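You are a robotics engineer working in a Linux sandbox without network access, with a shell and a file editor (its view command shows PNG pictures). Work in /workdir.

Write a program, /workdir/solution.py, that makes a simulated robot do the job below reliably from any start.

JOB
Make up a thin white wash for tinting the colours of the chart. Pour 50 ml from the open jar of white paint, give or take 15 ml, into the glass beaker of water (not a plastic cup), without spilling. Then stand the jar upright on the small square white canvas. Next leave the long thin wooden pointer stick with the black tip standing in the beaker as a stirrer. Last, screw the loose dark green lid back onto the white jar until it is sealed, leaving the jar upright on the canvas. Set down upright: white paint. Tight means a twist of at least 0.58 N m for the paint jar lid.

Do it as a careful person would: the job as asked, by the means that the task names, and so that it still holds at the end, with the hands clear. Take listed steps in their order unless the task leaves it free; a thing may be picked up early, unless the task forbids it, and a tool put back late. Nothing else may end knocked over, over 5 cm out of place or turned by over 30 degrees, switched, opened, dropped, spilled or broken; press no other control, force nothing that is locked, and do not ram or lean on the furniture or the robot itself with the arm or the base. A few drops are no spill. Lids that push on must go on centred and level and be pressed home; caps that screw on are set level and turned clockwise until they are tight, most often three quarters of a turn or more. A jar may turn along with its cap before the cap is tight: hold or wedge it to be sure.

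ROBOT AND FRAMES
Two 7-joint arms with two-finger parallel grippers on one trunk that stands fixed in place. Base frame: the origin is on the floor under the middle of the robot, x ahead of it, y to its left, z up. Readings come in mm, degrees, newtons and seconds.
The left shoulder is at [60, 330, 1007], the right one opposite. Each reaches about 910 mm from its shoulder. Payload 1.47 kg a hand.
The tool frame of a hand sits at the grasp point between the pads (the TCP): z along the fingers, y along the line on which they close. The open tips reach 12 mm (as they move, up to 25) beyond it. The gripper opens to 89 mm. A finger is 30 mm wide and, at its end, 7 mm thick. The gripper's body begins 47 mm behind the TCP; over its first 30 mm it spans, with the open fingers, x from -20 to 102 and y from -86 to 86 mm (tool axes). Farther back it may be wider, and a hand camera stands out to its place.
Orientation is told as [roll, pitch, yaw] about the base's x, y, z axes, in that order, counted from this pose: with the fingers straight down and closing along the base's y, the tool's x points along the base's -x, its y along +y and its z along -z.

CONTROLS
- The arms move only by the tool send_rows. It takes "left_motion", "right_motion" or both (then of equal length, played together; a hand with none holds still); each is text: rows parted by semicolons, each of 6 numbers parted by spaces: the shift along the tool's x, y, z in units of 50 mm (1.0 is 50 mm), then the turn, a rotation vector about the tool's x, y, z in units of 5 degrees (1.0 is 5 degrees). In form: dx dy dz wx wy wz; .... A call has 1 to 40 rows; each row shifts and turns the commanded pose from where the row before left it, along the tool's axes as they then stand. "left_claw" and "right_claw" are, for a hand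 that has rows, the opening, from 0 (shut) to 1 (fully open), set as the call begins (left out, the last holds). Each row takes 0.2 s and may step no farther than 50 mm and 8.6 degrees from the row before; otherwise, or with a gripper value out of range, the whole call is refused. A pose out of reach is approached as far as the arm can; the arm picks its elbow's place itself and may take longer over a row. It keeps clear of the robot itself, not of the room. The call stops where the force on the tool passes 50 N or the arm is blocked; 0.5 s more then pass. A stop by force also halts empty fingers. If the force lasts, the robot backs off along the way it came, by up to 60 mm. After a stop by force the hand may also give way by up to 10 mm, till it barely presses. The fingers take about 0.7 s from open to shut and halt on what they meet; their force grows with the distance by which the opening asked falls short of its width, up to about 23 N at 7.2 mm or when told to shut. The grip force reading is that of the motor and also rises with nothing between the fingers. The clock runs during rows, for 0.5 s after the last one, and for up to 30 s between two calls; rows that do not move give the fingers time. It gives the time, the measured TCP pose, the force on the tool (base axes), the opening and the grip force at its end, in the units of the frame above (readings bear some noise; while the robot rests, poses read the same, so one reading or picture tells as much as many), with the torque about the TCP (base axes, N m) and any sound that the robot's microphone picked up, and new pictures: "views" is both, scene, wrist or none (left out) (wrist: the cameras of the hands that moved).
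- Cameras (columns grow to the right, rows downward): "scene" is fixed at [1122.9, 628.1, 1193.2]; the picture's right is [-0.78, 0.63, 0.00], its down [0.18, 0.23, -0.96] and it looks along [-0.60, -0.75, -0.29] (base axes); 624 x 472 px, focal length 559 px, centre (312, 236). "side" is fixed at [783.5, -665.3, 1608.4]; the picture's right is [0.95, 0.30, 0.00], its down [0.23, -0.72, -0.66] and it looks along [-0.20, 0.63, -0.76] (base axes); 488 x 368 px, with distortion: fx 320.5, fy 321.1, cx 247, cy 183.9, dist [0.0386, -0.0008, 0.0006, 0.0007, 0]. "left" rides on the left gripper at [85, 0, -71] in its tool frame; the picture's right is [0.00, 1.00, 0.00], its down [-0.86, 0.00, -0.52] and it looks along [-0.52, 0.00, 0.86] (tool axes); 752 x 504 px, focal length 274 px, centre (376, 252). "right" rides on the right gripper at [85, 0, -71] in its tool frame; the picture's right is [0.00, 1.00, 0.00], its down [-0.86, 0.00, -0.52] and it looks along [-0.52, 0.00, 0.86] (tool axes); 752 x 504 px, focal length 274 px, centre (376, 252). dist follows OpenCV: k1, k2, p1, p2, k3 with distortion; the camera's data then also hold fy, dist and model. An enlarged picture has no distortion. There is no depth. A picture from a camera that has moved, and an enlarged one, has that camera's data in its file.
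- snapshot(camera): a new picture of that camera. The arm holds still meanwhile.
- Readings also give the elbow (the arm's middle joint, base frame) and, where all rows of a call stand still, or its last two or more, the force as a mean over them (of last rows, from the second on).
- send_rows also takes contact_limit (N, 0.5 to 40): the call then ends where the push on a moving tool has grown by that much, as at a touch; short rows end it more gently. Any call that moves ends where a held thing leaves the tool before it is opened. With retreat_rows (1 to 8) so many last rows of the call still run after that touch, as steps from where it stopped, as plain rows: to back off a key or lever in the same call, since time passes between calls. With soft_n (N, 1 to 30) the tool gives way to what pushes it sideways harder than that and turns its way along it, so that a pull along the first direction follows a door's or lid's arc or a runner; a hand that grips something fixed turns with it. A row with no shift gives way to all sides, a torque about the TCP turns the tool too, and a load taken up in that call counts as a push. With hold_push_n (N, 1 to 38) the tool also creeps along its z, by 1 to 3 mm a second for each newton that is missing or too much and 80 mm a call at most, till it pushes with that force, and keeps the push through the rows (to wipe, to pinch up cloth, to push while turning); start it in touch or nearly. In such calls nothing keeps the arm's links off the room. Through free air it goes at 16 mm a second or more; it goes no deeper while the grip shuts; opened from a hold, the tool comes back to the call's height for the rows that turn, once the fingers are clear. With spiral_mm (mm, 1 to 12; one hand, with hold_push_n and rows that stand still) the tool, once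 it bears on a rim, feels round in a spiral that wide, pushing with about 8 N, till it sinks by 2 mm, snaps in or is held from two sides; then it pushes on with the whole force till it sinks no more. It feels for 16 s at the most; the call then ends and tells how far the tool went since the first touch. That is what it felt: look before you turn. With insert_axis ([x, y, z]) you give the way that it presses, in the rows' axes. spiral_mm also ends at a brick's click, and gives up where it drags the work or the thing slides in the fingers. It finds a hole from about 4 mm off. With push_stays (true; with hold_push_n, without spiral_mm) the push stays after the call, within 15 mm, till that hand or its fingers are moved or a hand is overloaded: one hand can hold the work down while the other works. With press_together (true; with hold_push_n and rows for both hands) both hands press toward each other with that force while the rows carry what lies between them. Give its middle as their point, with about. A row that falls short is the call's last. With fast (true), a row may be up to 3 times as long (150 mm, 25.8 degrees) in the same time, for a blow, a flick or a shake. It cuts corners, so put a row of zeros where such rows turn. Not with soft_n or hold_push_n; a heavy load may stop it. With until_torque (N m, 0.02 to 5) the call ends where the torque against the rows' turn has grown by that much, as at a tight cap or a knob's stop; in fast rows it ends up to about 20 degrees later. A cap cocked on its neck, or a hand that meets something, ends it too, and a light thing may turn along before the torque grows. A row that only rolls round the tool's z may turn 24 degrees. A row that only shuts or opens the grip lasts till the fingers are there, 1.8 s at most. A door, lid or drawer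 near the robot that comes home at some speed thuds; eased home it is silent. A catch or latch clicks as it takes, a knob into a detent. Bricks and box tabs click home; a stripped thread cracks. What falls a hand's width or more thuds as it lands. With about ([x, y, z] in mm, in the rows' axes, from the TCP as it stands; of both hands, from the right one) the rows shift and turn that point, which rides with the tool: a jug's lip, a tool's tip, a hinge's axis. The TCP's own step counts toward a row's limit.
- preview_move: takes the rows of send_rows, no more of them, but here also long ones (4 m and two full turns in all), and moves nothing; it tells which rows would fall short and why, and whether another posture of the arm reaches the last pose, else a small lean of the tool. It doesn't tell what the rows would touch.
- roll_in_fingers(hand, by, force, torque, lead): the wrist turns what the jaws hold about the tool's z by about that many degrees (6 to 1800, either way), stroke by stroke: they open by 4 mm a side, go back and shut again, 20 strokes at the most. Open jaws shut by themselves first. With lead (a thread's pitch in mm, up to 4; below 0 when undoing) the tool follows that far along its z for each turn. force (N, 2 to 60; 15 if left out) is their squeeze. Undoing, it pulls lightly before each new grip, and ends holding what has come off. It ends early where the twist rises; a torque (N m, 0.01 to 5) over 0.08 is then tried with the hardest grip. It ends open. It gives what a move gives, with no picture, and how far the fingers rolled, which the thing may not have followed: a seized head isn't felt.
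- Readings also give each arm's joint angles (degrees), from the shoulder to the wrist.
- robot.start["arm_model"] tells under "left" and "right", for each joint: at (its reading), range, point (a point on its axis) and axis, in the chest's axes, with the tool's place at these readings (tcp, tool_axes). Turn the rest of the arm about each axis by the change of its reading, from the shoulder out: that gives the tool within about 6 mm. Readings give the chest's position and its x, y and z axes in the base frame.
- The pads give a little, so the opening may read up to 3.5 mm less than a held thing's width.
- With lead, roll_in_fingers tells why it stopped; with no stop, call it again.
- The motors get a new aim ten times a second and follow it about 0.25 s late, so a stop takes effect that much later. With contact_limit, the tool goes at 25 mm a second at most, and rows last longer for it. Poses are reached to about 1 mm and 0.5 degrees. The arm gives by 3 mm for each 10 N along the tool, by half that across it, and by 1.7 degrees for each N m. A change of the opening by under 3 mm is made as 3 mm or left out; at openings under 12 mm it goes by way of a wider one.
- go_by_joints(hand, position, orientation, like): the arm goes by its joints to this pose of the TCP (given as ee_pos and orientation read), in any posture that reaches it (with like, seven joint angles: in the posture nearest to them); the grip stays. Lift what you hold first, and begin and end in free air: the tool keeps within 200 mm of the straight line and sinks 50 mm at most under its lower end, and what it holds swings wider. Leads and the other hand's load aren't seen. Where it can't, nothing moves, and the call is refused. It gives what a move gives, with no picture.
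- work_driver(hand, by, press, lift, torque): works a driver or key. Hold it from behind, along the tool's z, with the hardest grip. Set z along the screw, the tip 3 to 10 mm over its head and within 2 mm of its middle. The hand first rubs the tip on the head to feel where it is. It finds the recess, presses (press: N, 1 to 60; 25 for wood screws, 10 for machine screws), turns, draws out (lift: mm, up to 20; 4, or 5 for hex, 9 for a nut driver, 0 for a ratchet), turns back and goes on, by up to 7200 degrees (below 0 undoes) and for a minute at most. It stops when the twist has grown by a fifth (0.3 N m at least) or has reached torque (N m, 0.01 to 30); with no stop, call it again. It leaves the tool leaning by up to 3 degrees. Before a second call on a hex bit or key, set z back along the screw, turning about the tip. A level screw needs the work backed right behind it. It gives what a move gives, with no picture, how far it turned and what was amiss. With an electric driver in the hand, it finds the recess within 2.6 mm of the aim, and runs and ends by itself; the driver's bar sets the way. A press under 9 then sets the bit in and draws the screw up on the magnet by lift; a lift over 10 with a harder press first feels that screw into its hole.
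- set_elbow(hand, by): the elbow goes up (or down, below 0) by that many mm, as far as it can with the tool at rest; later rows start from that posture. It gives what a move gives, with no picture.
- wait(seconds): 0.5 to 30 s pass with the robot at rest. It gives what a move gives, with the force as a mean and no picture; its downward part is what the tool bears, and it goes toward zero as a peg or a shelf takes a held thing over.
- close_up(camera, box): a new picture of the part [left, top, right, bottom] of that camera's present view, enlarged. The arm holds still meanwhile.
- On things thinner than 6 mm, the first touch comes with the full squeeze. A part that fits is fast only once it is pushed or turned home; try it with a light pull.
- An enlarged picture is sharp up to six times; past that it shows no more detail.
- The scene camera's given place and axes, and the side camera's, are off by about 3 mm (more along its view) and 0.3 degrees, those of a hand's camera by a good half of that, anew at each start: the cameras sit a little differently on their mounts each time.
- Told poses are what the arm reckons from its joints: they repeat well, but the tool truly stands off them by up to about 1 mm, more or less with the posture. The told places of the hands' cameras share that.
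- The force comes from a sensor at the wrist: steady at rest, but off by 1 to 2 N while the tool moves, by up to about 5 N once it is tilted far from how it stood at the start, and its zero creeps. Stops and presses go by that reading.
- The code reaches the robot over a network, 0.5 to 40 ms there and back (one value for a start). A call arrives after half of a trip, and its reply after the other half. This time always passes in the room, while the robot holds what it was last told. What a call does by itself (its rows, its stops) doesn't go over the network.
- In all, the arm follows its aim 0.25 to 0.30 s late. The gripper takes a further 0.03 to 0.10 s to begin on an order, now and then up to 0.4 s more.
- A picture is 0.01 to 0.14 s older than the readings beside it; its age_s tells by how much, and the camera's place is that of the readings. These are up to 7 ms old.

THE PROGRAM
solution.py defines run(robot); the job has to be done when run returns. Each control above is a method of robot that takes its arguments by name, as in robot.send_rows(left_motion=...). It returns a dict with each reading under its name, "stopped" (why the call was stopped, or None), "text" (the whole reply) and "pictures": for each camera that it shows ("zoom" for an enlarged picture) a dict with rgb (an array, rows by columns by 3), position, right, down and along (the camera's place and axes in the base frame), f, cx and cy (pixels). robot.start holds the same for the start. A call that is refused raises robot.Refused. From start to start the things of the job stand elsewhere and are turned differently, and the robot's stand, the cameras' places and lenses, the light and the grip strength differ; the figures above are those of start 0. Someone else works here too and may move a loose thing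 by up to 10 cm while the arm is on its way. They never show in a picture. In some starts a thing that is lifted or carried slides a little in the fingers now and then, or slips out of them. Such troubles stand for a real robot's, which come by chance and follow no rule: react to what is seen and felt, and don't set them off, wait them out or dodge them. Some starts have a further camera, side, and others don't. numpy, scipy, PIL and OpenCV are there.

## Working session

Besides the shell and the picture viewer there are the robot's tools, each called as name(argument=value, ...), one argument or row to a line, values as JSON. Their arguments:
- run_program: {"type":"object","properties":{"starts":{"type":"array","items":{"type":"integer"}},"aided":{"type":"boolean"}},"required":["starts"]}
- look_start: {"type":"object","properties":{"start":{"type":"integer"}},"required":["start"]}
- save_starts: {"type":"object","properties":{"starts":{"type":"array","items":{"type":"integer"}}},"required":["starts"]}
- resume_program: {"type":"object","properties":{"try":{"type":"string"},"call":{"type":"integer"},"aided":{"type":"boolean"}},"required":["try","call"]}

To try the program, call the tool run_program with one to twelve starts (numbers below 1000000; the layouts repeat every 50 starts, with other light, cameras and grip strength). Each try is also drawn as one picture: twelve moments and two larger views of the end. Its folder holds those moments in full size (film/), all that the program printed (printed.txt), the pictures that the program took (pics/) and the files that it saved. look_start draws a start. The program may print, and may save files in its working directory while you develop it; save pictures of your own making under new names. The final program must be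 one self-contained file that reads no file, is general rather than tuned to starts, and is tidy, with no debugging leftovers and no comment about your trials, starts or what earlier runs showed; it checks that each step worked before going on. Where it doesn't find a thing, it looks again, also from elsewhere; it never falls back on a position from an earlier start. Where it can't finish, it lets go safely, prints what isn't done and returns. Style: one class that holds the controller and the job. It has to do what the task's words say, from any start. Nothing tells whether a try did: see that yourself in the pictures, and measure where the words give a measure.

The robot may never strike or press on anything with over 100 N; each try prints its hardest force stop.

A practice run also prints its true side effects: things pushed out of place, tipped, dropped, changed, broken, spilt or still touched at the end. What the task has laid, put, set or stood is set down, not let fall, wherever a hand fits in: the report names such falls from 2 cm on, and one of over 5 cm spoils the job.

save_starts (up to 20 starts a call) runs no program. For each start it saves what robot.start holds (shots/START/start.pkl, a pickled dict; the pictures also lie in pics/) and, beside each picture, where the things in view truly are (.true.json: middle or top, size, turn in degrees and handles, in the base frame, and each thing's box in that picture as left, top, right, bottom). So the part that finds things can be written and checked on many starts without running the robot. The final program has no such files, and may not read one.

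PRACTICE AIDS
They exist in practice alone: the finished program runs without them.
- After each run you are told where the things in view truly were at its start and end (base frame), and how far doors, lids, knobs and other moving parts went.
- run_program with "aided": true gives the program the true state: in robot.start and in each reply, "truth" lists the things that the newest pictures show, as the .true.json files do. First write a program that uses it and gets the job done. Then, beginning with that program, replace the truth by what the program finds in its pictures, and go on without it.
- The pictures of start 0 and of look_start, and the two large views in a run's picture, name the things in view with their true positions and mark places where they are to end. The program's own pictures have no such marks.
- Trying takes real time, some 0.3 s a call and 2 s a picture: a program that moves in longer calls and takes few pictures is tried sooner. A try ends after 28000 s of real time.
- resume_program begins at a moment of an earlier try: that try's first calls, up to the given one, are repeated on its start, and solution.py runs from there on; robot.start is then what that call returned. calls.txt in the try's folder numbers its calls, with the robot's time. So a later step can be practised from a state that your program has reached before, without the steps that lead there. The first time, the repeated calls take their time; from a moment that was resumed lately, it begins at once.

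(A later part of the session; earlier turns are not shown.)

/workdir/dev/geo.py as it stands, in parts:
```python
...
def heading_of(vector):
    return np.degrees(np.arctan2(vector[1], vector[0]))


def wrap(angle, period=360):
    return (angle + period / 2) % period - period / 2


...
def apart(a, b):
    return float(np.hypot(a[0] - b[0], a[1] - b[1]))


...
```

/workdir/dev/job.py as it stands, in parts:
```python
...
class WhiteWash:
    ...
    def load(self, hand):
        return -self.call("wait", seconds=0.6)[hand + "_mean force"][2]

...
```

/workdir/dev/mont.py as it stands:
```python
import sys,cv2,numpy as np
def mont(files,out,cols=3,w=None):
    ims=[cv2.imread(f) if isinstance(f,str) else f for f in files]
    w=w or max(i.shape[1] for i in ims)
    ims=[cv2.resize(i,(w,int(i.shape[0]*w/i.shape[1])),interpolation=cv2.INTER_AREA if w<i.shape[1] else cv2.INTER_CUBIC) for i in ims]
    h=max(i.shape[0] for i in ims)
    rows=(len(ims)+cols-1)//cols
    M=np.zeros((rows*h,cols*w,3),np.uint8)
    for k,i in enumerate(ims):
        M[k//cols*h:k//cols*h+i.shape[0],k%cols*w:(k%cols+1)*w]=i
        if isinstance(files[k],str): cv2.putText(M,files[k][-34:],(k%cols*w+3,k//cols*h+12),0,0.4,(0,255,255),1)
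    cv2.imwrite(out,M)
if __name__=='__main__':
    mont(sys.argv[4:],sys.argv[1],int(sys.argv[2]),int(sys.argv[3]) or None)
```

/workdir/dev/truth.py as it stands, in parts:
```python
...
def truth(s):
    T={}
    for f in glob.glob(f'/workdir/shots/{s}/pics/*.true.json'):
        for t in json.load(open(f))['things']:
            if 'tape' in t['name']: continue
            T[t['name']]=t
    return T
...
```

```bash
cd /workdir && sed -n 88,256p runs/007_start0/log.txt | cut -c1-230
```

```text
73 71.5 withdraw<pour_paint R [552.8, 41.7, 949.8] h37/d20 j [36, 23, 1, 136, 0, -49, -1] F [2.2, -2.1, 0.0] [0.11, 0.11, 0.42] w 88.8
74 73.9 travel<park<withdraw R [449.4, -330.0, 1080.0] h0/d45 j [0, -49, 0, 158, 0, 26, 0] F [1.6, -1.5, 0.8] [0.16, 0.26, 0.16] w 88.8
74 73.9 STEP stand_jar state {'water': 40.25, 'poured': 56.79, 'canvas_drawn': False, 'jar': None, 'jar_heading': None, 'lid_turn': 0.0}
75 73.9   SEE find_canvas ('#75', [640.0, -190.0, 776.0], 200) -> ([720.2, -343.0, 776.0], -8.0, 0.8) 0.1s
76 73.9   SEE find_canvas ('#76', [720.2, -343.0, 776.0], 70) -> ([720.2, -343.0, 776.0], -8.0, 0.79) 0.1s
77 76.8 travel<draw_canvas<stand_jar R [709.7, -332.1, 910.6] h-46/d90 j [0, 39, -1, 71, 1, 70, 45] F [0.0, 0.0, -0.1] [0.01, 0.0, 0.0] w 88.8
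78 76.8   SEE find_canvas ('#78', [720.2, -343.0, 776.0], 24) -> ([721.0, -343.8, 776.0], -8.0, 0.81) 0.1s
79 78.5 move<draw_canvas<stand_jar R [710.3, -332.7, 810.7] h-46/d90 j [1, 45, -2, 77, 1, 58, 45] F [-0.1, -0.1, -0.3] [0.01, -0.03, 0.0] w 40.0
80 80.6 lower<draw_canvas<stand_jar R [710.8, -332.9, 799.2] h-45/d90 j [1, 46, -1, 78, 1, 56, 45] F [0.2, 0.5, 0.9] [0.01, -0.03, 0.01] w 40.0
80 80.6   TEXT ["stopped in row 8 (right hand): the force on the tool changed by as much as was asked; the commanded pose now lies on the row's line, as far along as t"]
81 82.8 draw_canvas<stand_jar R [685.0, -306.9, 798.6] h-46/d90 j [3, 41, -1, 87, 1, 52, 47] F [1.2, -1.7, 3.9] [0.01, 0.01, 0.0] w 40.0
82 83.7 move<draw_canvas<stand_jar R [684.5, -306.2, 826.5] h-46/d90 j [3, 38, -1, 86, 1, 55, 47] F [-0.1, 0.4, 0.0] [-0.06, -0.03, 0.0] w 40.0
83 84.5 move<draw_canvas<stand_jar R [683.8, -305.8, 829.2] h-46/d90 j [3, 38, -1, 86, 1, 56, 47] F [0.0, 0.3, 0.0] [-0.04, 0.0, -0.01] w 40.0
84 85.7 release<withdraw<draw_canvas R [683.9, -305.9, 829.3] h-46/d90 j [3, 38, -1, 86, 1, 56, 47] F [0.1, 0.2, -0.3] [-0.03, 0.0, -0.01] w 88.8
85 87.0 withdraw<draw_canvas<stand_jar R [683.8, -305.8, 888.9] h-46/d90 j [4, 34, -2, 83, 1, 63, 47] F [0.3, 0.2, -0.3] [-0.03, 0.03, 0.0] w 88.8
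86 88.6 withdraw<draw_canvas<stand_jar R [683.9, -305.6, 950.2] h-46/d90 j [4, 32, -2, 76, 1, 72, 47] F [-0.3, -0.1, -0.1] [0.0, -0.05, -0.01] w 88.8
87 91.0 travel<park<withdraw R [449.7, -329.8, 1079.9] h-0/d45 j [0, -49, 0, 158, 0, 26, 0] F [1.5, -1.6, 1.0] [0.18, 0.26, 0.16] w 88.8
88 91.0   SEE find_canvas ('#88', [640.0, -190.0, 776.0], 200) -> ([698.5, -321.2, 776.0], -7.0, 0.78) 0.1s
89 91.0   SEE find_canvas ('#89', [698.5, -321.2, 776.0], 70) -> ([699.2, -320.5, 776.0], -8.0, 0.78) 0.1s
90 93.1 move<put_back<stand_jar L [740.6, 326.8, 946.2] h-8/d24 j [-16, 30, 13, 120, -16, -36, 1] F [-0.2, -0.6, -1.2] [0.07, 0.06, 0.09] w 73.1
91 97.4 move<put_back<stand_jar L [709.2, -49.5, 947.5] h-3/d24 j [51, 54, -7, 68, 94, -36, -68] F [-0.5, -1.2, -1.2] [0.09, 0.07, 0.15] w 73.1
92 106.0 lower<put_back<stand_jar L [708.2, -48.7, 847.2] h-3/d24 j [53, 64, -10, 74, 78, -36, -43] F [0.3, -0.8, -1.1] [0.06, 0.13, 0.12] w 73.1
93 108.5 lower<put_back<stand_jar L [708.6, -48.5, 829.8] h-3/d24 j [53, 66, -10, 73, 76, -36, -41] F [-0.1, -0.9, -0.2] [0.09, 0.03, 0.13] w 73.1
93 108.5   TEXT ["stopped in row 10 (left hand): the force on the tool changed by as much as was asked; the commanded pose now lies on the row's line, as far along as t"]
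94 109.5 release<withdraw<put_back L [708.6, -48.5, 829.9] h-3/d24 j [53, 66, -10, 73, 76, -36, -41] F [-0.2, -1.0, 0.0] [0.06, 0.01, 0.13] w 88.8
95 110.9 withdraw<put_back<stand_jar L [653.0, -45.6, 854.5] h-3/d24 j [56, 55, -8, 91, 70, -42, -32] F [0.2, -0.9, -0.1] [0.06, 0.03, 0.12] w 88.8
96 112.7 withdraw<put_back<stand_jar L [616.2, -43.8, 950.1] h-3/d24 j [59, 39, -8, 98, 81, -42, -46] F [-0.1, -1.1, 0.0] [0.08, 0.0, 0.16] w 88.8
97 115.5 travel<park<withdraw L [469.6, 250.1, 1079.6] h-0/d45 j [14, -41, -1, 153, -22, 25, 29] F [-0.1, -0.3, -0.7] [0.05, -0.06, 0.04] w 88.8
98 115.5   SEE find_jar ('#98', [640.0, -190.0, 760.5], 200) -> ([716.5, -49.0, 760.5], 87.0, 0.75) 0.4s
99 115.5   SEE find_jar ('#99', [716.5, -49.0, 760.5], 70) -> ([716.2, -49.2, 760.5], 87.0, 0.77) 0.2s
100 118.6 travel<take_jar<stand_jar R [617.5, -43.6, 928.7] h-3/d24 j [48, 35, 0, 113, 69, -50, -33] F [2.4, -1.9, 1.4] [0.14, 0.3, 0.25] w 88.8
101 118.6   SEE find_jar ('#101', [716.2, -49.2, 760.5], 24) -> ([717.5, -47.0, 760.5], 0.0, 0.82) 0.3s
102 120.5 move<take_jar<stand_jar R [626.9, -47.2, 854.8] h-0/d24 j [45, 44, 0, 114, 55, -52, -19] F [2.5, -1.9, 1.1] [0.12, 0.3, 0.27] w 88.8
103 120.5   SEE find_jar ('#103', [717.5, -47.0, 760.5], 24) -> ([717.5, -48.2, 760.5], 87.0, 0.82) 0.2s
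104 121.5 move<take_jar<stand_jar R [649.9, -48.0, 844.8] h-0/d24 j [43, 48, -1, 110, 53, -50, -19] F [2.3, -1.6, 1.1] [0.11, 0.28, 0.22] w 88.8
105 123.3 move<take_jar<stand_jar R [709.6, -48.1, 818.5] h-0/d24 j [41, 57, -4, 95, 53, -44, -22] F [2.7, -1.9, 1.4] [0.12, 0.34, 0.26] w 88.8
106 123.3   SEE fit_held_mouth ('#106', [65.8, 0.0, -20.6], 'h0/d24') -> ([66.7, 0.5, -20.4], 0.68) 0.1s
108 126.1 grasp<take_jar<stand_jar R [709.5, -48.0, 818.8] h-0/d24 j [41, 57, -4, 95, 53, -44, -21] F [2.4, -1.8, 1.4] [0.11, 0.32, 0.24] w 73.6
109 128.7 move<carry<take_jar R [709.6, -47.8, 945.5] h0/d24 j [46, 41, -8, 97, 68, -36, -40] F [2.5, -1.4, 1.2] [0.1, 0.29, 0.21] w 0.0
109 128.7   TEXT ['stopped in row 10 (right hand): the held thing left the tool; the commanded pose is now the measured one']
109 128.7 TROUBLE RuntimeError('stopped in row 10 (right hand): the held thing left the tool; the commanded pose is now the measured one') 6
109 128.7 STEP clear_hands state {'water': 40.25, 'poured': 56.79, 'canvas_drawn': True, 'jar': None, 'jar_heading': None, 'lid_turn': 0.0}
110 129.5 release<withdraw<put_back L [470.1, 250.3, 1080.1] h-0/d45 j [14, -41, -1, 153, -22, 26, 29] F [0.3, -0.6, -0.3] [0.08, 0.03, 0.07] w 88.8
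111 131.1 release<withdraw<put_back R [709.4, -48.5, 945.3] h0/d24 j [46, 41, -8, 97, 68, -36, -40] F [2.5, -1.6, 0.8] [0.11, 0.25, 0.21] w 88.8
112 132.4 withdraw<put_back<clear_hands R [654.2, -48.4, 970.1] h0/d24 j [49, 32, -7, 109, 69, -40, -39] F [2.7, -1.9, 1.3] [0.12, 0.33, 0.27] w 88.8
113 133.8 withdraw<put_back<clear_hands R [618.2, -47.7, 970.1] h0/d24 j [51, 28, -5, 116, 69, -44, -36] F [2.5, -1.9, 1.3] [0.13, 0.32, 0.26] w 88.8
114 136.1 travel<park<withdraw R [450.0, -330.4, 1079.6] h0/d45 j [0, -49, 0, 158, 0, 26, 0] F [1.8, -1.7, 1.0] [0.18, 0.3, 0.19] w 88.8
114 136.1 STEP stand_jar state {'water': 40.25, 'poured': 56.79, 'canvas_drawn': True, 'jar': None, 'jar_heading': None, 'lid_turn': 0.0}
115 136.1   SEE find_canvas ('#115', [640.0, -190.0, 776.0], 200) -> ([697.8, -321.2, 776.0], -8.0, 0.8) 0.1s
116 136.1   SEE find_canvas ('#116', [697.8, -321.2, 776.0], 70) -> ([698.5, -320.5, 776.0], -7.0, 0.78) 0.1s
117 137.1 release<withdraw<put_back L [470.0, 250.3, 1080.1] h-0/d45 j [14, -41, -1, 153, -22, 26, 29] F [-0.4, -1.1, -0.3] [0.12, -0.04, 0.12] w 88.8
118 137.1   SEE find_jar ('#118', [640.0, -190.0, 760.5], 200) -> ([725.8, -40.2, 760.5], 84.0, 0.75) 0.4s
119 137.1   SEE find_jar ('#119', [725.8, -40.2, 760.5], 70) -> ([721.0, -46.5, 760.5], 0.0, 0.74) 0.2s
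120 140.2 travel<take_jar<stand_jar R [621.6, -46.9, 929.6] h-0/d24 j [47, 33, -1, 116, 64, -47, -30] F [2.6, -1.9, 0.9] [0.12, 0.29, 0.25] w 88.8
121 140.2   SEE find_jar ('#121', [721.0, -46.5, 760.5], 24) -> ([721.8, -46.0, 760.5], 0.0, 0.81) 0.3s
122 142.1 move<take_jar<stand_jar R [631.7, -45.7, 855.0] h-0/d24 j [45, 45, -1, 113, 55, -51, -20] F [2.3, -1.8, 1.1] [0.12, 0.29, 0.25] w 88.8
123 142.1   SEE find_jar ('#123', [721.8, -46.0, 760.5], 24) -> ([721.5, -46.5, 760.5], 87.0, 0.83) 0.2s
124 143.2 move<take_jar<stand_jar R [653.8, -46.4, 844.6] h-0/d24 j [44, 48, -2, 109, 54, -49, -20] F [2.5, -1.8, 1.2] [0.12, 0.32, 0.25] w 88.8
125 144.9 move<take_jar<stand_jar R [713.6, -46.3, 818.6] h-0/d24 j [42, 58, -5, 94, 54, -43, -22] F [2.5, -2.0, 1.5] [0.13, 0.34, 0.28] w 88.8
126 144.9   SEE fit_held_mouth ('#126', [65.8, 0.0, -20.6], 'h0/d24') -> ([65.5, 0.5, -20.1], 0.72) 0.1s
128 147.9 grasp<take_jar<stand_jar R [713.5, -46.2, 818.5] h-0/d24 j [42, 58, -5, 94, 54, -43, -22] F [2.6, -1.9, 1.4] [0.1, 0.33, 0.29] w 73.6
129 150.5 move<carry<take_jar R [713.5, -46.2, 948.8] h-0/d24 j [47, 42, -10, 95, 72, -34, -43] F [2.4, -1.9, -0.4] [0.13, 0.33, 0.26] w 73.6
131 154.8 move<carry<stand_jar R [692.2, -316.0, 954.2] h-37/d24 j [36, 39, -16, 100, 92, -45, -48] F [2.3, -0.7, -0.2] [0.17, 0.3, -0.12] w 73.6
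132 157.8 travel<stand_jar L [680.5, 110.0, 1070.5] h-70/d42 j [7, 18, 1, 91, 51, 56, -86] F [-0.1, -0.8, 0.0] [0.09, 0.02, 0.05] w 88.8
133 157.8   SEE find_canvas ('#133', [698.5, -320.5, 776.0], 24) -> ([697.8, -319.8, 776.0], -7.0, 0.7) 0.1s
134 157.8   SEE fit_held_mouth ('#134', [65.8, 0.0, -20.6], 'h0/d24') -> ([65.9, 0.3, -20.3], 0.68) 0.1s
135 160.2 move<stand_jar R [692.3, -315.7, 855.6] h-36/d24 j [36, 51, -16, 102, 82, -45, -28] F [2.6, -0.6, -0.1] [0.17, 0.33, -0.15] w 73.6
136 160.2   SEE canvas_support ('#136', [697.8, -319.8, 776.0], -7.0) -> 0.69 0.1s
137 163.1 lower<stand_jar R [691.7, -315.7, 833.0] h-37/d24 j [36, 54, -16, 101, 80, -46, -24] F [1.8, -0.7, 0.5] [0.13, 0.31, -0.12] w 73.6
137 163.1   TEXT ["stopped in row 12 (right hand): the force on the tool changed by as much as was asked; the commanded pose now lies on the row's line, as far along as "]
138 164.1 release<withdraw<stand_jar R [691.7, -315.7, 833.1] h-37/d24 j [36, 54, -16, 101, 80, -46, -24] F [2.4, -0.4, 1.3] [0.13, 0.28, -0.16] w 88.8
139 165.5 withdraw<stand_jar R [647.7, -282.9, 857.6] h-36/d24 j [41, 47, -14, 110, 84, -50, -25] F [2.7, -0.5, 1.6] [0.18, 0.34, -0.16] w 88.8
140 167.2 withdraw<stand_jar R [618.2, -260.8, 950.4] h-36/d24 j [44, 32, -12, 112, 93, -54, -40] F [2.5, -0.6, 1.3] [0.16, 0.29, -0.13] w 88.8
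141 169.8 travel<park<withdraw R [449.5, -329.6, 1079.9] h0/d45 j [0, -49, 0, 158, 0, 26, 0] F [1.9, -1.2, 0.8] [0.13, 0.28, 0.12] w 88.8
142 172.8 travel<park<stand_jar L [469.9, 250.1, 1080.0] h0/d45 j [14, -41, -1, 153, -23, 26, 30] F [-0.1, -0.7, 0.0] [0.09, 0.02, 0.08] w 88.8
143 172.8   SEE find_jar ('#143', [698.5, -320.5, 776.0], 24) -> ([697.8, -319.2, 776.0], 57.0, 0.9) 0.3s
143 172.8 STEP add_stirrer state {'water': 40.25, 'poured': 56.79, 'canvas_drawn': True, 'jar': [697.8, -319.2, 776.0], 'jar_heading': -36.54, 'lid_turn': 0.0}
144 172.8   SEE find_beaker ('#144', [700.0, 240.0, 760.5], 200) -> ([811.0, 236.0, 760.5], 0.0, 0.49) 0.3s
145 172.8   SEE find_beaker ('#145', [811.0, 236.0, 760.5], 70) -> ([811.0, 236.0, 760.5], 0.0, 0.55) 0.2s
146 172.8   SEE stirrer_support ('#146', [811.0, 236.0, 760.5]) -> 0.18 0.0s
147 172.8   SEE find_stick ('#147', [700.0, 240.0, 760.5], 200) -> ([654.6, 94.8, 764.5], 7.75, 0.98) 0.5s
148 172.8   SEE find_stick ('#148', [654.6, 94.8, 764.5], 70) -> ([658.0, 95.3, 764.5], 7.75, 0.98) 0.1s
149 178.8 travel<take_stick<add_stirrer L [622.0, 90.3, 900.7] h-172/d90 j [24, 30, 0, 86, 0, 63, -150] F [0.0, -0.2, -0.5] [0.02, 0.01, 0.0] w 88.8
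150 178.8   SEE find_stick ('#150', [658.0, 95.3, 764.5], 24) -> ([658.9, 92.4, 764.5], 7.75, 0.96) 0.1s
151 180.5 move<take_stick<add_stirrer L [623.4, 88.3, 830.4] h-172/d90 j [23, 36, 0, 90, 0, 54, -149] F [-0.4, -0.3, -0.1] [0.06, -0.05, 0.0] w 35.6
152 180.5   SEE find_stick ('#152', [658.9, 92.4, 764.5], 24) -> ([661.4, 92.9, 764.5], 8.5, 0.96) 0.1s
153 182.0 move<take_stick<add_stirrer L [623.1, 87.4, 794.7] h-172/d90 j [23, 39, 1, 91, 0, 50, -149] F [-0.2, 0.2, -0.1] [-0.02, -0.02, 0.0] w 35.6
154 183.8 lower<take_stick<add_stirrer L [623.3, 87.4, 785.8] h-172/d90 j [23, 40, 1, 91, -1, 49, -149] F [-0.5, 0.4, 0.4] [-0.04, -0.05, 0.01] w 35.6
154 183.8   TEXT ["stopped in row 6 (left hand): the force on the tool changed by as much as was asked; the commanded pose now lies on the row's line, as far along as th"]
155 184.6 move<take_stick<add_stirrer L [622.8, 87.6, 787.8] h-172/d90 j [23, 40, 1, 91, -1, 49, -149] F [-0.2, 0.0, -0.4] [0.01, -0.01, 0.01] w 35.6
156 185.8 grasp<take_stick<add_stirrer L [622.6, 87.7, 788.0] h-172/d90 j [23, 40, 1, 91, -1, 49, -149] F [0.1, 0.0, -0.2] [0.02, 0.04, 0.0] w 6.9
157 188.0 move<carry<take_stick L [623.6, 88.0, 930.2] h-172/d90 j [21, 30, 2, 82, -1, 68, -148] F [0.0, 0.3, -0.2] [-0.02, 0.01, 0.01] w 6.9
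158 191.8 move<carry<swing L [623.9, 88.2, 930.5] h-90/d90 j [32, 30, -12, 82, 6, 68, -70] F [-0.4, -0.4, -0.5] [0.07, -0.04, -0.01] w 6.9
159 195.6 move<carry<swing L [623.4, 87.6, 930.1] h-7/d90 j [42, 32, -26, 82, 14, 69, 8] F [-0.5, 0.4, -0.4] [-0.05, -0.06, 0.0] w 6.9
160 199.0 move<carry<add_stirrer L [697.3, 134.6, 1063.3] h-7/d20 j [78, 30, -70, 123, -16, -26, 42] F [-0.4, -0.3, 0.2] [0.03, 0.05, 0.06] w 6.9
161 199.0   SEE find_beaker ('#161', [811.0, 236.0, 760.5], 24) -> ([811.0, 237.0, 760.5], 0.0, 0.58) 0.1s
162 201.7 move<carry<add_stirrer L [848.3, 232.6, 1056.8] h-7/d20 j [16, 38, -22, 85, -44, -18, 53] F [-0.5, -0.8, -0.3] [0.04, -0.03, 0.13] w 6.9
163 204.5 move<carry<add_stirrer L [843.3, 233.3, 951.8] h-7/d24 j [22, 48, -30, 88, -34, -26, 49] F [-0.5, -0.5, -0.1] [0.04, -0.02, 0.09] w 6.9
164 207.3 lower<add_stirrer L [841.8, 233.6, 931.0] h-7/d25 j [23, 50, -31, 89, -32, -27, 48] F [-0.2, -0.5, 0.9] [0.06, 0.05, 0.09] w 6.9
164 207.3   TEXT ["stopped in row 12 (left hand): the force on the tool changed by as much as was asked; the commanded pose now lies on the row's line, as far along as t"]
165 208.9 add_stirrer L [841.8, 233.6, 931.0] h-7/d25 j [23, 50, -31, 89, -32, -27, 48] F [-0.3, -0.5, 0.3] [0.05, 0.04, 0.09] w 36.1
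166 210.1 release<withdraw<add_stirrer L [841.8, 233.6, 931.0] h-7/d25 j [23, 50, -31, 89, -32, -27, 48] F [-0.3, -0.5, 0.3] [0.05, 0.04, 0.09] w 88.8
167 211.5 withdraw<add_stirrer L [788.0, 240.4, 956.3] h-7/d25 j [31, 40, -37, 105, -29, -32, 44] F [-0.1, -0.5, 0.2] [0.05, 0.05, 0.09] w 88.8
168 212.8 withdraw<add_stirrer L [751.6, 244.8, 956.6] h-7/d25 j [36, 36, -41, 115, -25, -36, 40] F [-0.1, -0.7, 0.1] [0.06, 0.04, 0.11] w 88.8
169 215.3 travel<park<withdraw L [469.9, 249.8, 1079.9] h-0/d45 j [13, -41, 0, 153, -21, 25, 28] F [-0.3, -0.5, -0.4] [0.07, -0.06, 0.07] w 88.8
170 215.3   SEE stirrer_support ('#170', [811.0, 237.0, 760.5]) -> 0.75 0.1s
170 215.3 STEP close_jar state {'water': 40.25, 'poured': 56.79, 'canvas_drawn': True, 'jar': [697.8, -319.2, 776.0], 'jar_heading': -36.54, 'lid_turn': 0.0}
171 215.3   SEE find_jar ('#171', [640.0, -190.0, 776.0], 200) -> ([698.0, -319.2, 776.0], 54.0, 0.88) 0.5s
172 215.3   SEE find_jar ('#172', [698.0, -319.2, 776.0], 70) -> ([697.8, -319.2, 776.0], 54.0, 0.89) 0.3s
173 215.3   SEE find_lid ('#173', [640.0, -190.0, 781.5], 200) -> ([597.2, -141.5, 781.5], 0.0, 0.53) 0.3s
174 215.3   SEE find_lid ('#174', [597.2, -141.5, 781.5], 70) -> ([591.2, -149.0, 781.5], 0.0, 0.52) 0.1s
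175 218.9 travel<take_lid<start_lid R [591.2, -148.5, 950.1] h32/d90 j [18, 18, 1, 96, 0, 66, -13] F [0.1, 0.2, -0.1] [-0.03, 0.0, -0.01] w 88.8
176 218.9   SEE find_lid ('#176', [591.2, -149.0, 781.5], 24) -> ([590.8, -150.0, 781.5], 0.0, 0.63) 0.1s
177 223.2 move<take_lid<start_lid R [591.3, -149.3, 950.2] h122/d90 j [8, 19, 12, 96, -4, 66, -100] F [0.3, 0.3, 0.0] [-0.04, 0.04, -0.01] w 88.8
178 223.2   SEE find_lid ('#178', [590.8, -150.0, 781.5], 24) -> ([593.2, -154.5, 781.5], 0.0, 0.45) 0.1s
179 225.2 move<take_lid<start_lid R [594.3, -150.8, 826.2] h122/d90 j [8, 28, 12, 105, -7, 48, -99] F [0.2, 0.0, 0.1] [-0.01, 0.02, 0.0] w 88.8
180 225.2   SEE find_lid ('#180', [594.2, -151.0, 781.5], 24) -> ([590.8, -149.5, 781.5], 0.0, 0.43) 0.1s
181 227.1 move<take_lid<start_lid R [594.2, -150.9, 782.6] h122/d90 j [9, 32, 11, 106, -8, 43, -98] F [0.1, -0.1, 0.2] [0.01, 0.0, 0.0] w 88.8
182 228.9 grasp<take_lid<start_lid R [594.2, -150.9, 782.8] h122/d90 j [9, 32, 11, 106, -8, 43, -98] F [0.0, 0.2, 0.6] [-0.03, 0.0, 0.0] w 68.3
183 228.9   SEE held_lid #183 [-18.9, 2.9, 14.2] 0.36
184 231.6 move<carry<take_lid R [593.9, -150.5, 944.9] h122/d90 j [7, 19, 14, 96, -5, 65, -100] F [0.1, 0.4, 0.2] [-0.05, 0.01, 0.0] w 0.0
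184 231.6   TEXT ['stopped in row 9 (right hand): the held thing left the tool; the commanded pose is now the measured one']
184 231.6 TROUBLE RuntimeError('stopped in row 9 (right hand): the held thing left the tool; the commanded pose is now the measured one') 7
184 231.6 STEP clear_hands state {'water': 40.25, 'poured': 56.79, 'canvas_drawn': True, 'jar': [697.8, -319.2, 776.0], 'jar_heading': -36.54, 'lid_turn': 0.0}
185 232.4 release<withdraw<put_back L [470.3, 249.8, 1080.0] h-0/d45 j [13, -41, 0, 153, -21, 25, 28] F [-0.6, -0.7, 0.3] [0.07, -0.02, 0.08] w 88.8
186 234.0 release<withdraw<put_back R [594.0, -150.6, 944.8] h122/d90 j [7, 19, 14, 96, -5, 65, -100] F [0.2, 0.1, 0.0] [-0.02, 0.01, 0.0] w 88.8
187 235.3 withdraw<put_back<clear_hands R [593.6, -150.4, 1005.3] h122/d90 j [7, 18, 14, 89, -4, 74, -100] F [0.2, 0.4, 0.1] [-0.05, 0.02, -0.01] w 88.8
188 236.1 withdraw<put_back<clear_hands R [593.8, -150.6, 1004.8] h122/d90 j [7, 18, 14, 89, -4, 74, -100] F [0.3, 0.4, 0.0] [-0.06, 0.04, -0.01] w 88.8
189 238.8 travel<park<withdraw R [450.0, -330.1, 1080.4] h-0/d45 j [0, -49, 0, 158, 0, 26, 0] F [2.0, -1.3, 0.9] [0.15, 0.29, 0.13] w 88.8
189 238.8 STEP close_jar state {'water': 40.25, 'poured': 56.79, 'canvas_drawn': True, 'jar': [697.8, -319.2, 776.0], 'jar_heading': -36.54, 'lid_turn': 0.0}
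190 238.8   SEE find_jar ('#190', [640.0, -190.0, 776.0], 200) -> ([697.8, -319.2, 776.0], 57.0, 0.89) 0.4s
191 238.8   SEE find_jar ('#191', [697.8, -319.2, 776.0], 70) -> ([697.8, -319.2, 776.0], 57.0, 0.89) 0.3s
192 238.8   SEE find_lid ('#192', [640.0, -190.0, 781.5], 200) -> ([622.5, -54.2, 781.5], 0.0, 0.64) 0.3s
193 238.8   SEE find_lid ('#193', [622.5, -54.2, 781.5], 70) -> ([623.0, -55.0, 781.5], 0.0, 0.65) 0.1s
194 242.6 travel<take_lid<start_lid R [622.5, -54.5, 949.7] h16/d90 j [25, 32, 1, 76, -1, 72, 10] F [0.0, 0.4, 0.4] [-0.06, 0.0, 0.0] w 88.8
195 242.6   SEE find_lid ('#195', [623.0, -55.0, 781.5], 24) -> ([621.0, -56.5, 781.5], 0.0, 0.62) 0.1s
196 246.9 move<take_lid<start_lid R [622.9, -55.4, 949.9] h106/d90 j [14, 33, 16, 76, -9, 72, -75] F [0.1, 0.1, 0.1] [-0.01, 0.0, -0.01] w 88.8
197 246.9   SEE find_lid ('#197', [621.0, -56.5, 781.5], 24) -> ([619.8, -57.0, 781.5], 0.0, 0.5) 0.1s
198 248.9 move<take_lid<start_lid R [620.7, -57.7, 826.2] h106/d90 j [14, 39, 15, 87, -12, 56, -73] F [0.2, 0.0, -0.1] [0.0, 0.03, -0.01] w 88.8
199 248.9   SEE find_lid ('#199', [620.6, -57.4, 781.5], 24) -> ([622.6, -58.1, 781.5], 0.0, 0.67) 0.1s
200 250.8 move<take_lid<start_lid R [621.0, -57.5, 782.3] h106/d90 j [15, 43, 14, 88, -13, 51, -72] F [0.1, 0.1, 0.3] [-0.01, 0.01, -0.01] w 88.8
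201 252.5 grasp<take_lid<start_lid R [621.0, -57.6, 782.6] h106/d90 j [15, 43, 14, 88, -13, 51, -72] F [-0.2, 0.0, 0.2] [0.0, -0.04, 0.0] w 68.8
202 252.5   SEE held_lid #202 [-1.5, 1.7, 1.2] 0.57
203 255.1 move<carry<take_lid R [620.7, -57.5, 950.8] h106/d90 j [14, 32, 17, 76, -10, 72, -74] F [0.2, -0.4, 0.1] [0.06, 0.02, -0.01] w 68.8
204 256.4 move<carry<swing R [620.5, -57.3, 949.8] h95/d90 j [15, 32, 15, 76, -8, 72, -64] F [0.2, 0.0, -0.1] [0.0, 0.02, -0.01] w 68.8
205 257.8 move<carry<swing R [620.5, -57.2, 950.3] h83/d90 j [16, 32, 14, 76, -7, 72, -53] F [0.4, 0.1, -0.3] [-0.02, 0.04, -0.01] w 68.8
206 261.6 move<carry<start_lid R [690.7, -381.5, 949.9] h83/d90 j [-10, 34, 7, 73, -4, 73, -86] F [0.4, 0.1, 0.0] [-0.01, 0.05, -0.01] w 68.8
207 261.6   SEE held_lid #207 [-0.3, 1.8, 1.0] 0.57
208 263.5 move<carry<start_lid R [696.9, -319.3, 951.5] h84/d90 j [-4, 35, 8, 71, -5, 74, -80] F [0.3, -0.3, -0.1] [0.04, 0.02, -0.01] w 68.8
209 264.4 move<carry<start_lid R [696.6, -320.1, 932.9] h84/d90 j [-5, 35, 8, 74, -5, 72, -80] F [0.1, 0.1, -0.1] [-0.02, 0.01, -0.01] w 68.8
210 266.4 lower<start_lid<close_jar R [697.5, -319.6, 922.5] h84/d90 j [-3, 36, 6, 74, -3, 70, -81] F [-0.1, 0.3, 0.8] [-0.04, 0.04, -0.01] w 68.8
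210 266.4   TEXT ["stopped in row 7 (right hand): the force on the tool changed by as much as was asked; the commanded pose now lies on the row's line, as far along as t"]
210 266.4 TROUBLE RuntimeError('the lid did not go onto the neck') 3
210 266.4 STEP clear_hands state {'water': 40.25, 'poured': 56.79, 'canvas_drawn': True, 'jar': [697.8, -319.2, 776.0], 'jar_heading': -36.54, 'lid_turn': 0.0}
211 267.2 release<withdraw<put_back L [470.3, 249.8, 1080.0] h-0/d45 j [13, -41, 0, 153, -21, 25, 28] F [-0.1, -0.3, 0.3] [0.05, 0.04, 0.05] w 88.8
212 268.6 move<put_back<clear_hands R [696.0, -319.4, 951.6] h84/d90 j [-3, 35, 6, 71, -3, 74, -81] F [0.2, 0.0, -0.5] [0.0, 0.01, -0.01] w 68.8
213 270.1 move<put_back<clear_hands R [689.8, -380.9, 949.6] h83/d90 j [-8, 34, 5, 73, -3, 73, -87] F [0.2, 0.2, -0.2] [-0.03, 0.02, -0.01] w 68.8
214 273.9 move<put_back<clear_hands R [620.2, -56.7, 949.9] h84/d90 j [17, 32, 12, 76, -7, 72, -54] F [0.0, 0.1, -0.2] [-0.01, -0.02, -0.01] w 68.8
215 275.3 move<put_back<clear_hands R [620.0, -56.7, 949.6] h95/d90 j [16, 32, 14, 77, -8, 72, -64] F [-0.1, 0.0, 0.0] [0.0, -0.04, -0.01] w 68.8
216 276.7 move<put_back<clear_hands R [619.9, -56.5, 949.9] h106/d90 j [15, 32, 16, 77, -9, 72, -74] F [-0.1, 0.0, -0.2] [-0.01, -0.03, -0.01] w 68.8
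217 285.2 lower<put_back<clear_hands R [620.5, -57.0, 849.4] h106/d90 j [14, 37, 15, 86, -11, 59, -74] F [0.1, 0.4, -0.2] [-0.07, -0.01, -0.01] w 68.8
218 291.7 lower<put_back<clear_hands R [620.6, -56.8, 782.3] h106/d90 j [15, 43, 14, 88, -12, 51, -73] F [0.2, 0.2, 0.5] [0.0, 0.02, -0.01] w 68.3
218 291.7   TEXT ["stopped in row 29 (right hand): the force on the tool changed by as much as was asked; the commanded pose now lies on the row's line, as far along as "]
219 292.9 release<withdraw<put_back R [620.6, -56.8, 782.2] h106/d90 j [15, 43, 14, 88, -12, 51, -73] F [0.4, 0.2, -0.3] [-0.02, 0.05, 0.0] w 88.3
220 294.2 withdraw<put_back<clear_hands R [620.4, -57.3, 842.5] h106/d90 j [14, 38, 16, 86, -11, 58, -73] F [0.3, 0.2, -0.5] [-0.03, 0.03, 0.0] w 88.3
221 296.0 withdraw<put_back<clear_hands R [619.7, -57.0, 949.4] h106/d90 j [14, 32, 17, 77, -9, 72, -75] F [0.1, 0.1, -0.3] [-0.01, 0.01, -0.01] w 88.3
222 298.5 travel<park<withdraw R [450.0, -330.1, 1079.9] h-0/d45 j [0, -49, 0, 158, 0, 26, 0] F [1.8, -0.8, 0.8] [0.1, 0.26, 0.09] w 88.3
222 298.5 STEP close_jar state {'water': 40.25, 'poured': 56.79, 'canvas_drawn': True, 'jar': [697.8, -319.2, 776.0], 'jar_heading': -36.54, 'lid_turn': 0.0}
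223 298.5   SEE find_jar ('#223', [640.0, -190.0, 776.0], 200) -> ([698.5, -319.0, 776.0], 57.0, 0.89) 0.4s
```

```bash
cd /workdir && cat runs/007_start0/printed.txt | cut -c1-400; ls runs/007_start0 | grep -v '^im'
```

```text
stand_jar: stopped in row 10 (right hand): the held thing left the tool; the commanded pose is now the measured one
close_jar: stopped in row 9 (right hand): the held thing left the tool; the commanded pose is now the measured one
close_jar: the lid did not go onto the neck
close_jar: the lid did not go onto the neck
close_jar: the lid did not go onto the neck
close_jar: the lid did not go onto the neck
Not done: screw the lid on
calls.txt
film
film.png
log.txt
pics
printed.txt
solution.py
```

```bash
cd /workdir && python3 dev/mont.py v/a.png 3 620 runs/007_start0/im{174,178,183,193,197,199,202,207,240}.png
```

```text
(no output)
```

View /workdir/v/a.png

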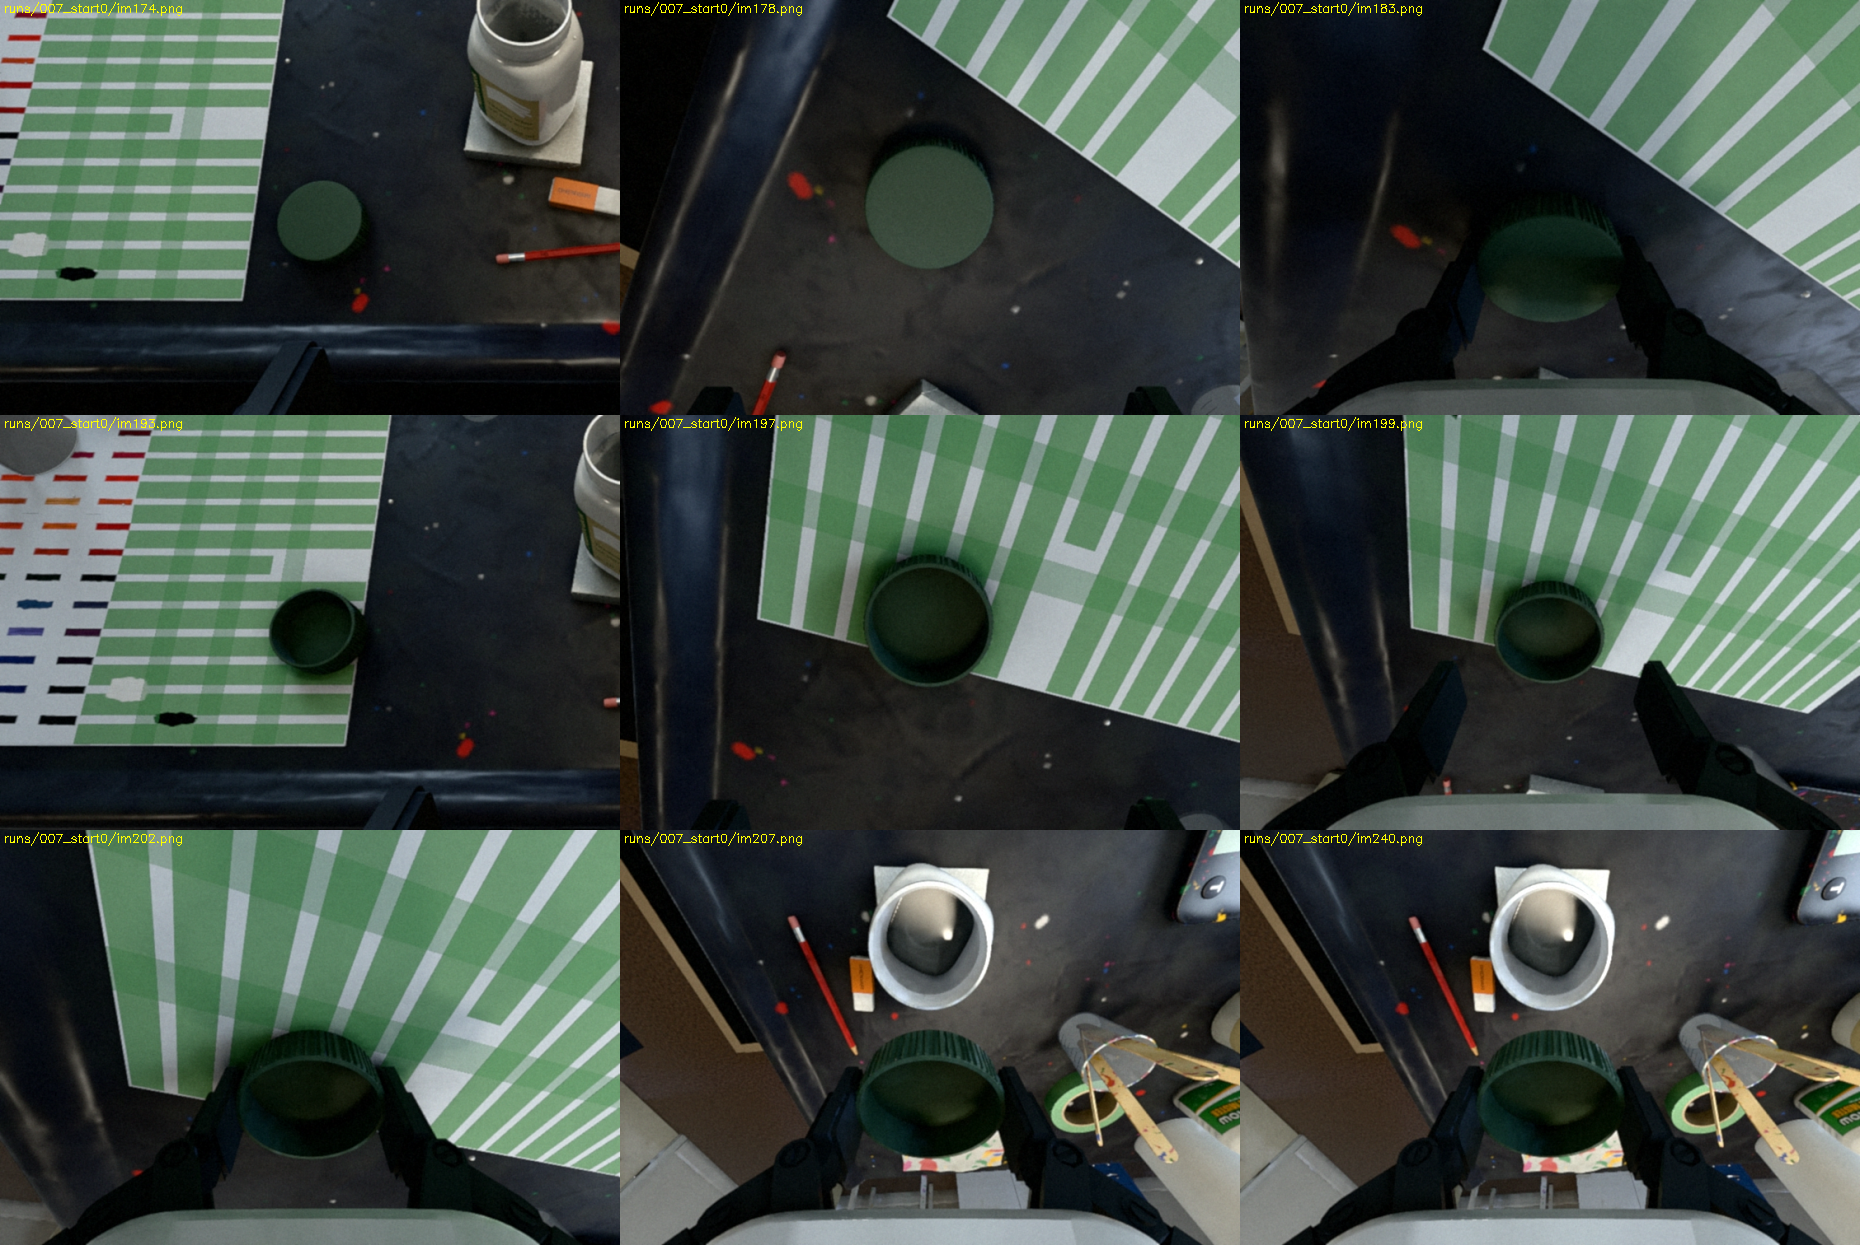

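```bash
cd /workdir && ls runs | tr '\n' ' '; echo; ls shots | tr '\n' ' '; echo; cat dev/truth.py | head -30; grep -l "left the tool" runs/*/log.txt runs/*/printed.txt | tr '\n' ' '; ls runs/005_start0/*.pkl | xargs -n1 basename | tr '\n' ' '; echo; ls runs/006_start12/*.pkl | xargs -n1 basename | tr '\n' ' '
```

```text
002_start3 003_start1 004_start13 004_start2 005_start0 005_start10 005_start13 005_start14 005_start16 005_start17 005_start3 005_start4 005_start5 005_start7 005_start8 005_start9 006_start0 006_start13 006_start14 006_start3 006_start9 007_start0 007_start13 007_start3 007_start5 
0 1 10 11 12 13 14 15 16 17 18 19 2 3 4 5 6 7 8 9 
import json,glob,pickle,sys
def truth(s):
    T={}
    for f in glob.glob(f'/workdir/shots/{s}/pics/*.true.json'):
        for t in json.load(open(f))['things']:
            if 'tape' in t['name']: continue
            T[t['name']]=t
    return T
if __name__=='__main__':
  import os
  for s in sorted(map(int,os.listdir('/workdir/shots'))):
    d=pickle.load(open(f'/workdir/shots/{s}/start.pkl','rb'))
    print(s,d['left_ee_pos'],d['right_ee_pos'],d['chest position'],list(d['pictures']),d['pictures']['scene']['position'],d['pictures']['left']['f'],d['pictures']['left']['rgb'].shape)
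    for n,t in sorted(truth(s).items()): print('    ',n,t['centre'],t['size'],t['yaw'],t['foot_top_z'])
runs/005_start14/log.txt runs/005_start5/log.txt runs/006_start0/log.txt runs/007_start0/log.txt runs/007_start3/log.txt runs/007_start5/log.txt runs/007_start0/printed.txt runs/007_start3/printed.txt runs/007_start5/printed.txt bk1.pkl bk2.pkl carry.pkl cv0.pkl cv1.pkl end.pkl hold0.pkl hold1.pkl hold2.pkl j1a.pkl j1b.pkl j1c.pkl j1d.pkl j2a.pkl j2b.pkl j2c.pkl j2d.pkl ld0.pkl ld1.pkl ld2.pkl ld3.pkl ld4.pkl ld5.pkl ovL.pkl ovLz.pkl ovR.pkl ovRz.pkl p00.pkl p01.pkl p02.pkl p03.pkl p04.pkl p05.pkl p06.pkl p07.pkl p08.pkl p09.pkl p10.pkl p11.pkl p12.pkl p13.pkl p14.pkl put0a.pkl put0b.pkl put1a.pkl put1b.pkl q0.pkl q1.pkl q2.pkl st0.pkl st1.pkl st2.pkl st3.pkl st4.pkl st4z.pkl st5.pkl st6.pkl st7.pkl st8.pkl tilted.pkl top0.pkl top1.pkl upright.pkl ls: cannot access 'runs/006_start12/*.pkl': No such file or directory
basename: missing operand
Try 'basename --help' for more information.
```

```bash
cd /workdir && cat > /tmp/a.py <<'E'
import sys; sys.path[:0]=['dev','.']
from truth import truth; from data import *; import solution as S
for s in range(20):
    T=truth(s); l=np.array(T[LD]['centre']); c=np.array(T[CV]['centre']); j=np.array(T[J]['centre'])
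    if l[0]>850: l=j+[-130,-100,0]
    arm=S.heading_of(l-[60,-330,0])
    print(s,l[:2],c[:2],round(S.apart(l,c)),round(S.wrap(S.heading_of(l-c)-arm)),end=' | ')
print()
d=pickle.load(open('shots/0/start.pkl','rb')); print(d['arm_model']['right']['range'])
E
python3 /tmp/a.py; grep -h "left the tool" runs/00[56]*/log.txt | cut -c1-120; ls runs/006_start3/*.pkl | xargs -n1 basename | tr '\n' ' '; ls dev
```

```text
0 [ 590. -150.] [ 720. -344.] 234 105 | 1 [ 540. -150.] [ 696. -358.] 260 106 | 2 [ 540. -100.] [ 705. -213.] 200 120 | 3 [ 490. -150.] [ 573. -256.] 135 105 | 4 [ 540. -150.] [ 724. -272.] 221 126 | 5 [ 540. -150.] [ 684. -240.] 170 127 | 6 [ 540. -100.] [ 669. -211.] 170 114 | 7 [ 590. -100.] [ 716. -226.] 178 112 | 8 [ 490. -100.] [ 620. -252.] 200 102 | 9 [ 540. -150.] [ 718. -326.] 250 115 | 10 [ 540. -150.] [ 686. -205.] 156 139 | 11 [ 540. -100.] [ 657. -173.] 138 122 | 12 [ 540. -150.] [ 674. -242.] 163 125 | 106 118.0   TEXT ['stopped in row 4 (left hand): the held thing left the tool; the commanded pose is now the measured on
76 85.7   TEXT ['stopped in row 4 (left hand): the held thing left the tool; the commanded pose is now the measured one'
71 109.3   TEXT ['stopped in row 1 (left hand): the held thing left the tool; the commanded pose is now the measured one
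end.pkl endz.pkl hold0.pkl hold1.pkl hold2.pkl j2a.pkl j2b.pkl j2c.pkl j2d.pkl ld0.pkl ld1.pkl ld2.pkl ld3.pkl ovR.pkl put1a.pkl put1b.pkl tw0.pkl tw1.pkl data.py
dbg.py
e1.py
e2.py
e3.py
e4.py
e5.py
g1.py
geo.py
job.py
k1.py
k2.py
k3.py
k4.py
lib.py
lv1.py
lv2.py
lv3.py
m1.py
mk.sh
mont.py
paths.py
t.py
t2.py
truth.py
tv.py
tv2.py
tv3.py
tv4.py
tv5.py
tv6.py
vis.py
vis0.py
wbase.py
wtail.pyTraceback (most recent call last):
  File "/tmp/a.py", line 4, in <module>
    T=truth(s); l=np.array(T[LD]['centre']); c=np.array(T[CV]['centre']); j=np.array(T[J]['centre'])
                           ~^^^^
KeyError: 'paint jar lid'
```

```bash
cd /workdir && python3 dev/mont.py v/a.png 6 320 runs/005_start{3,4,7,9,14}/ld{0,1,2,3,4,5}.png
```

```text
(no output)
```

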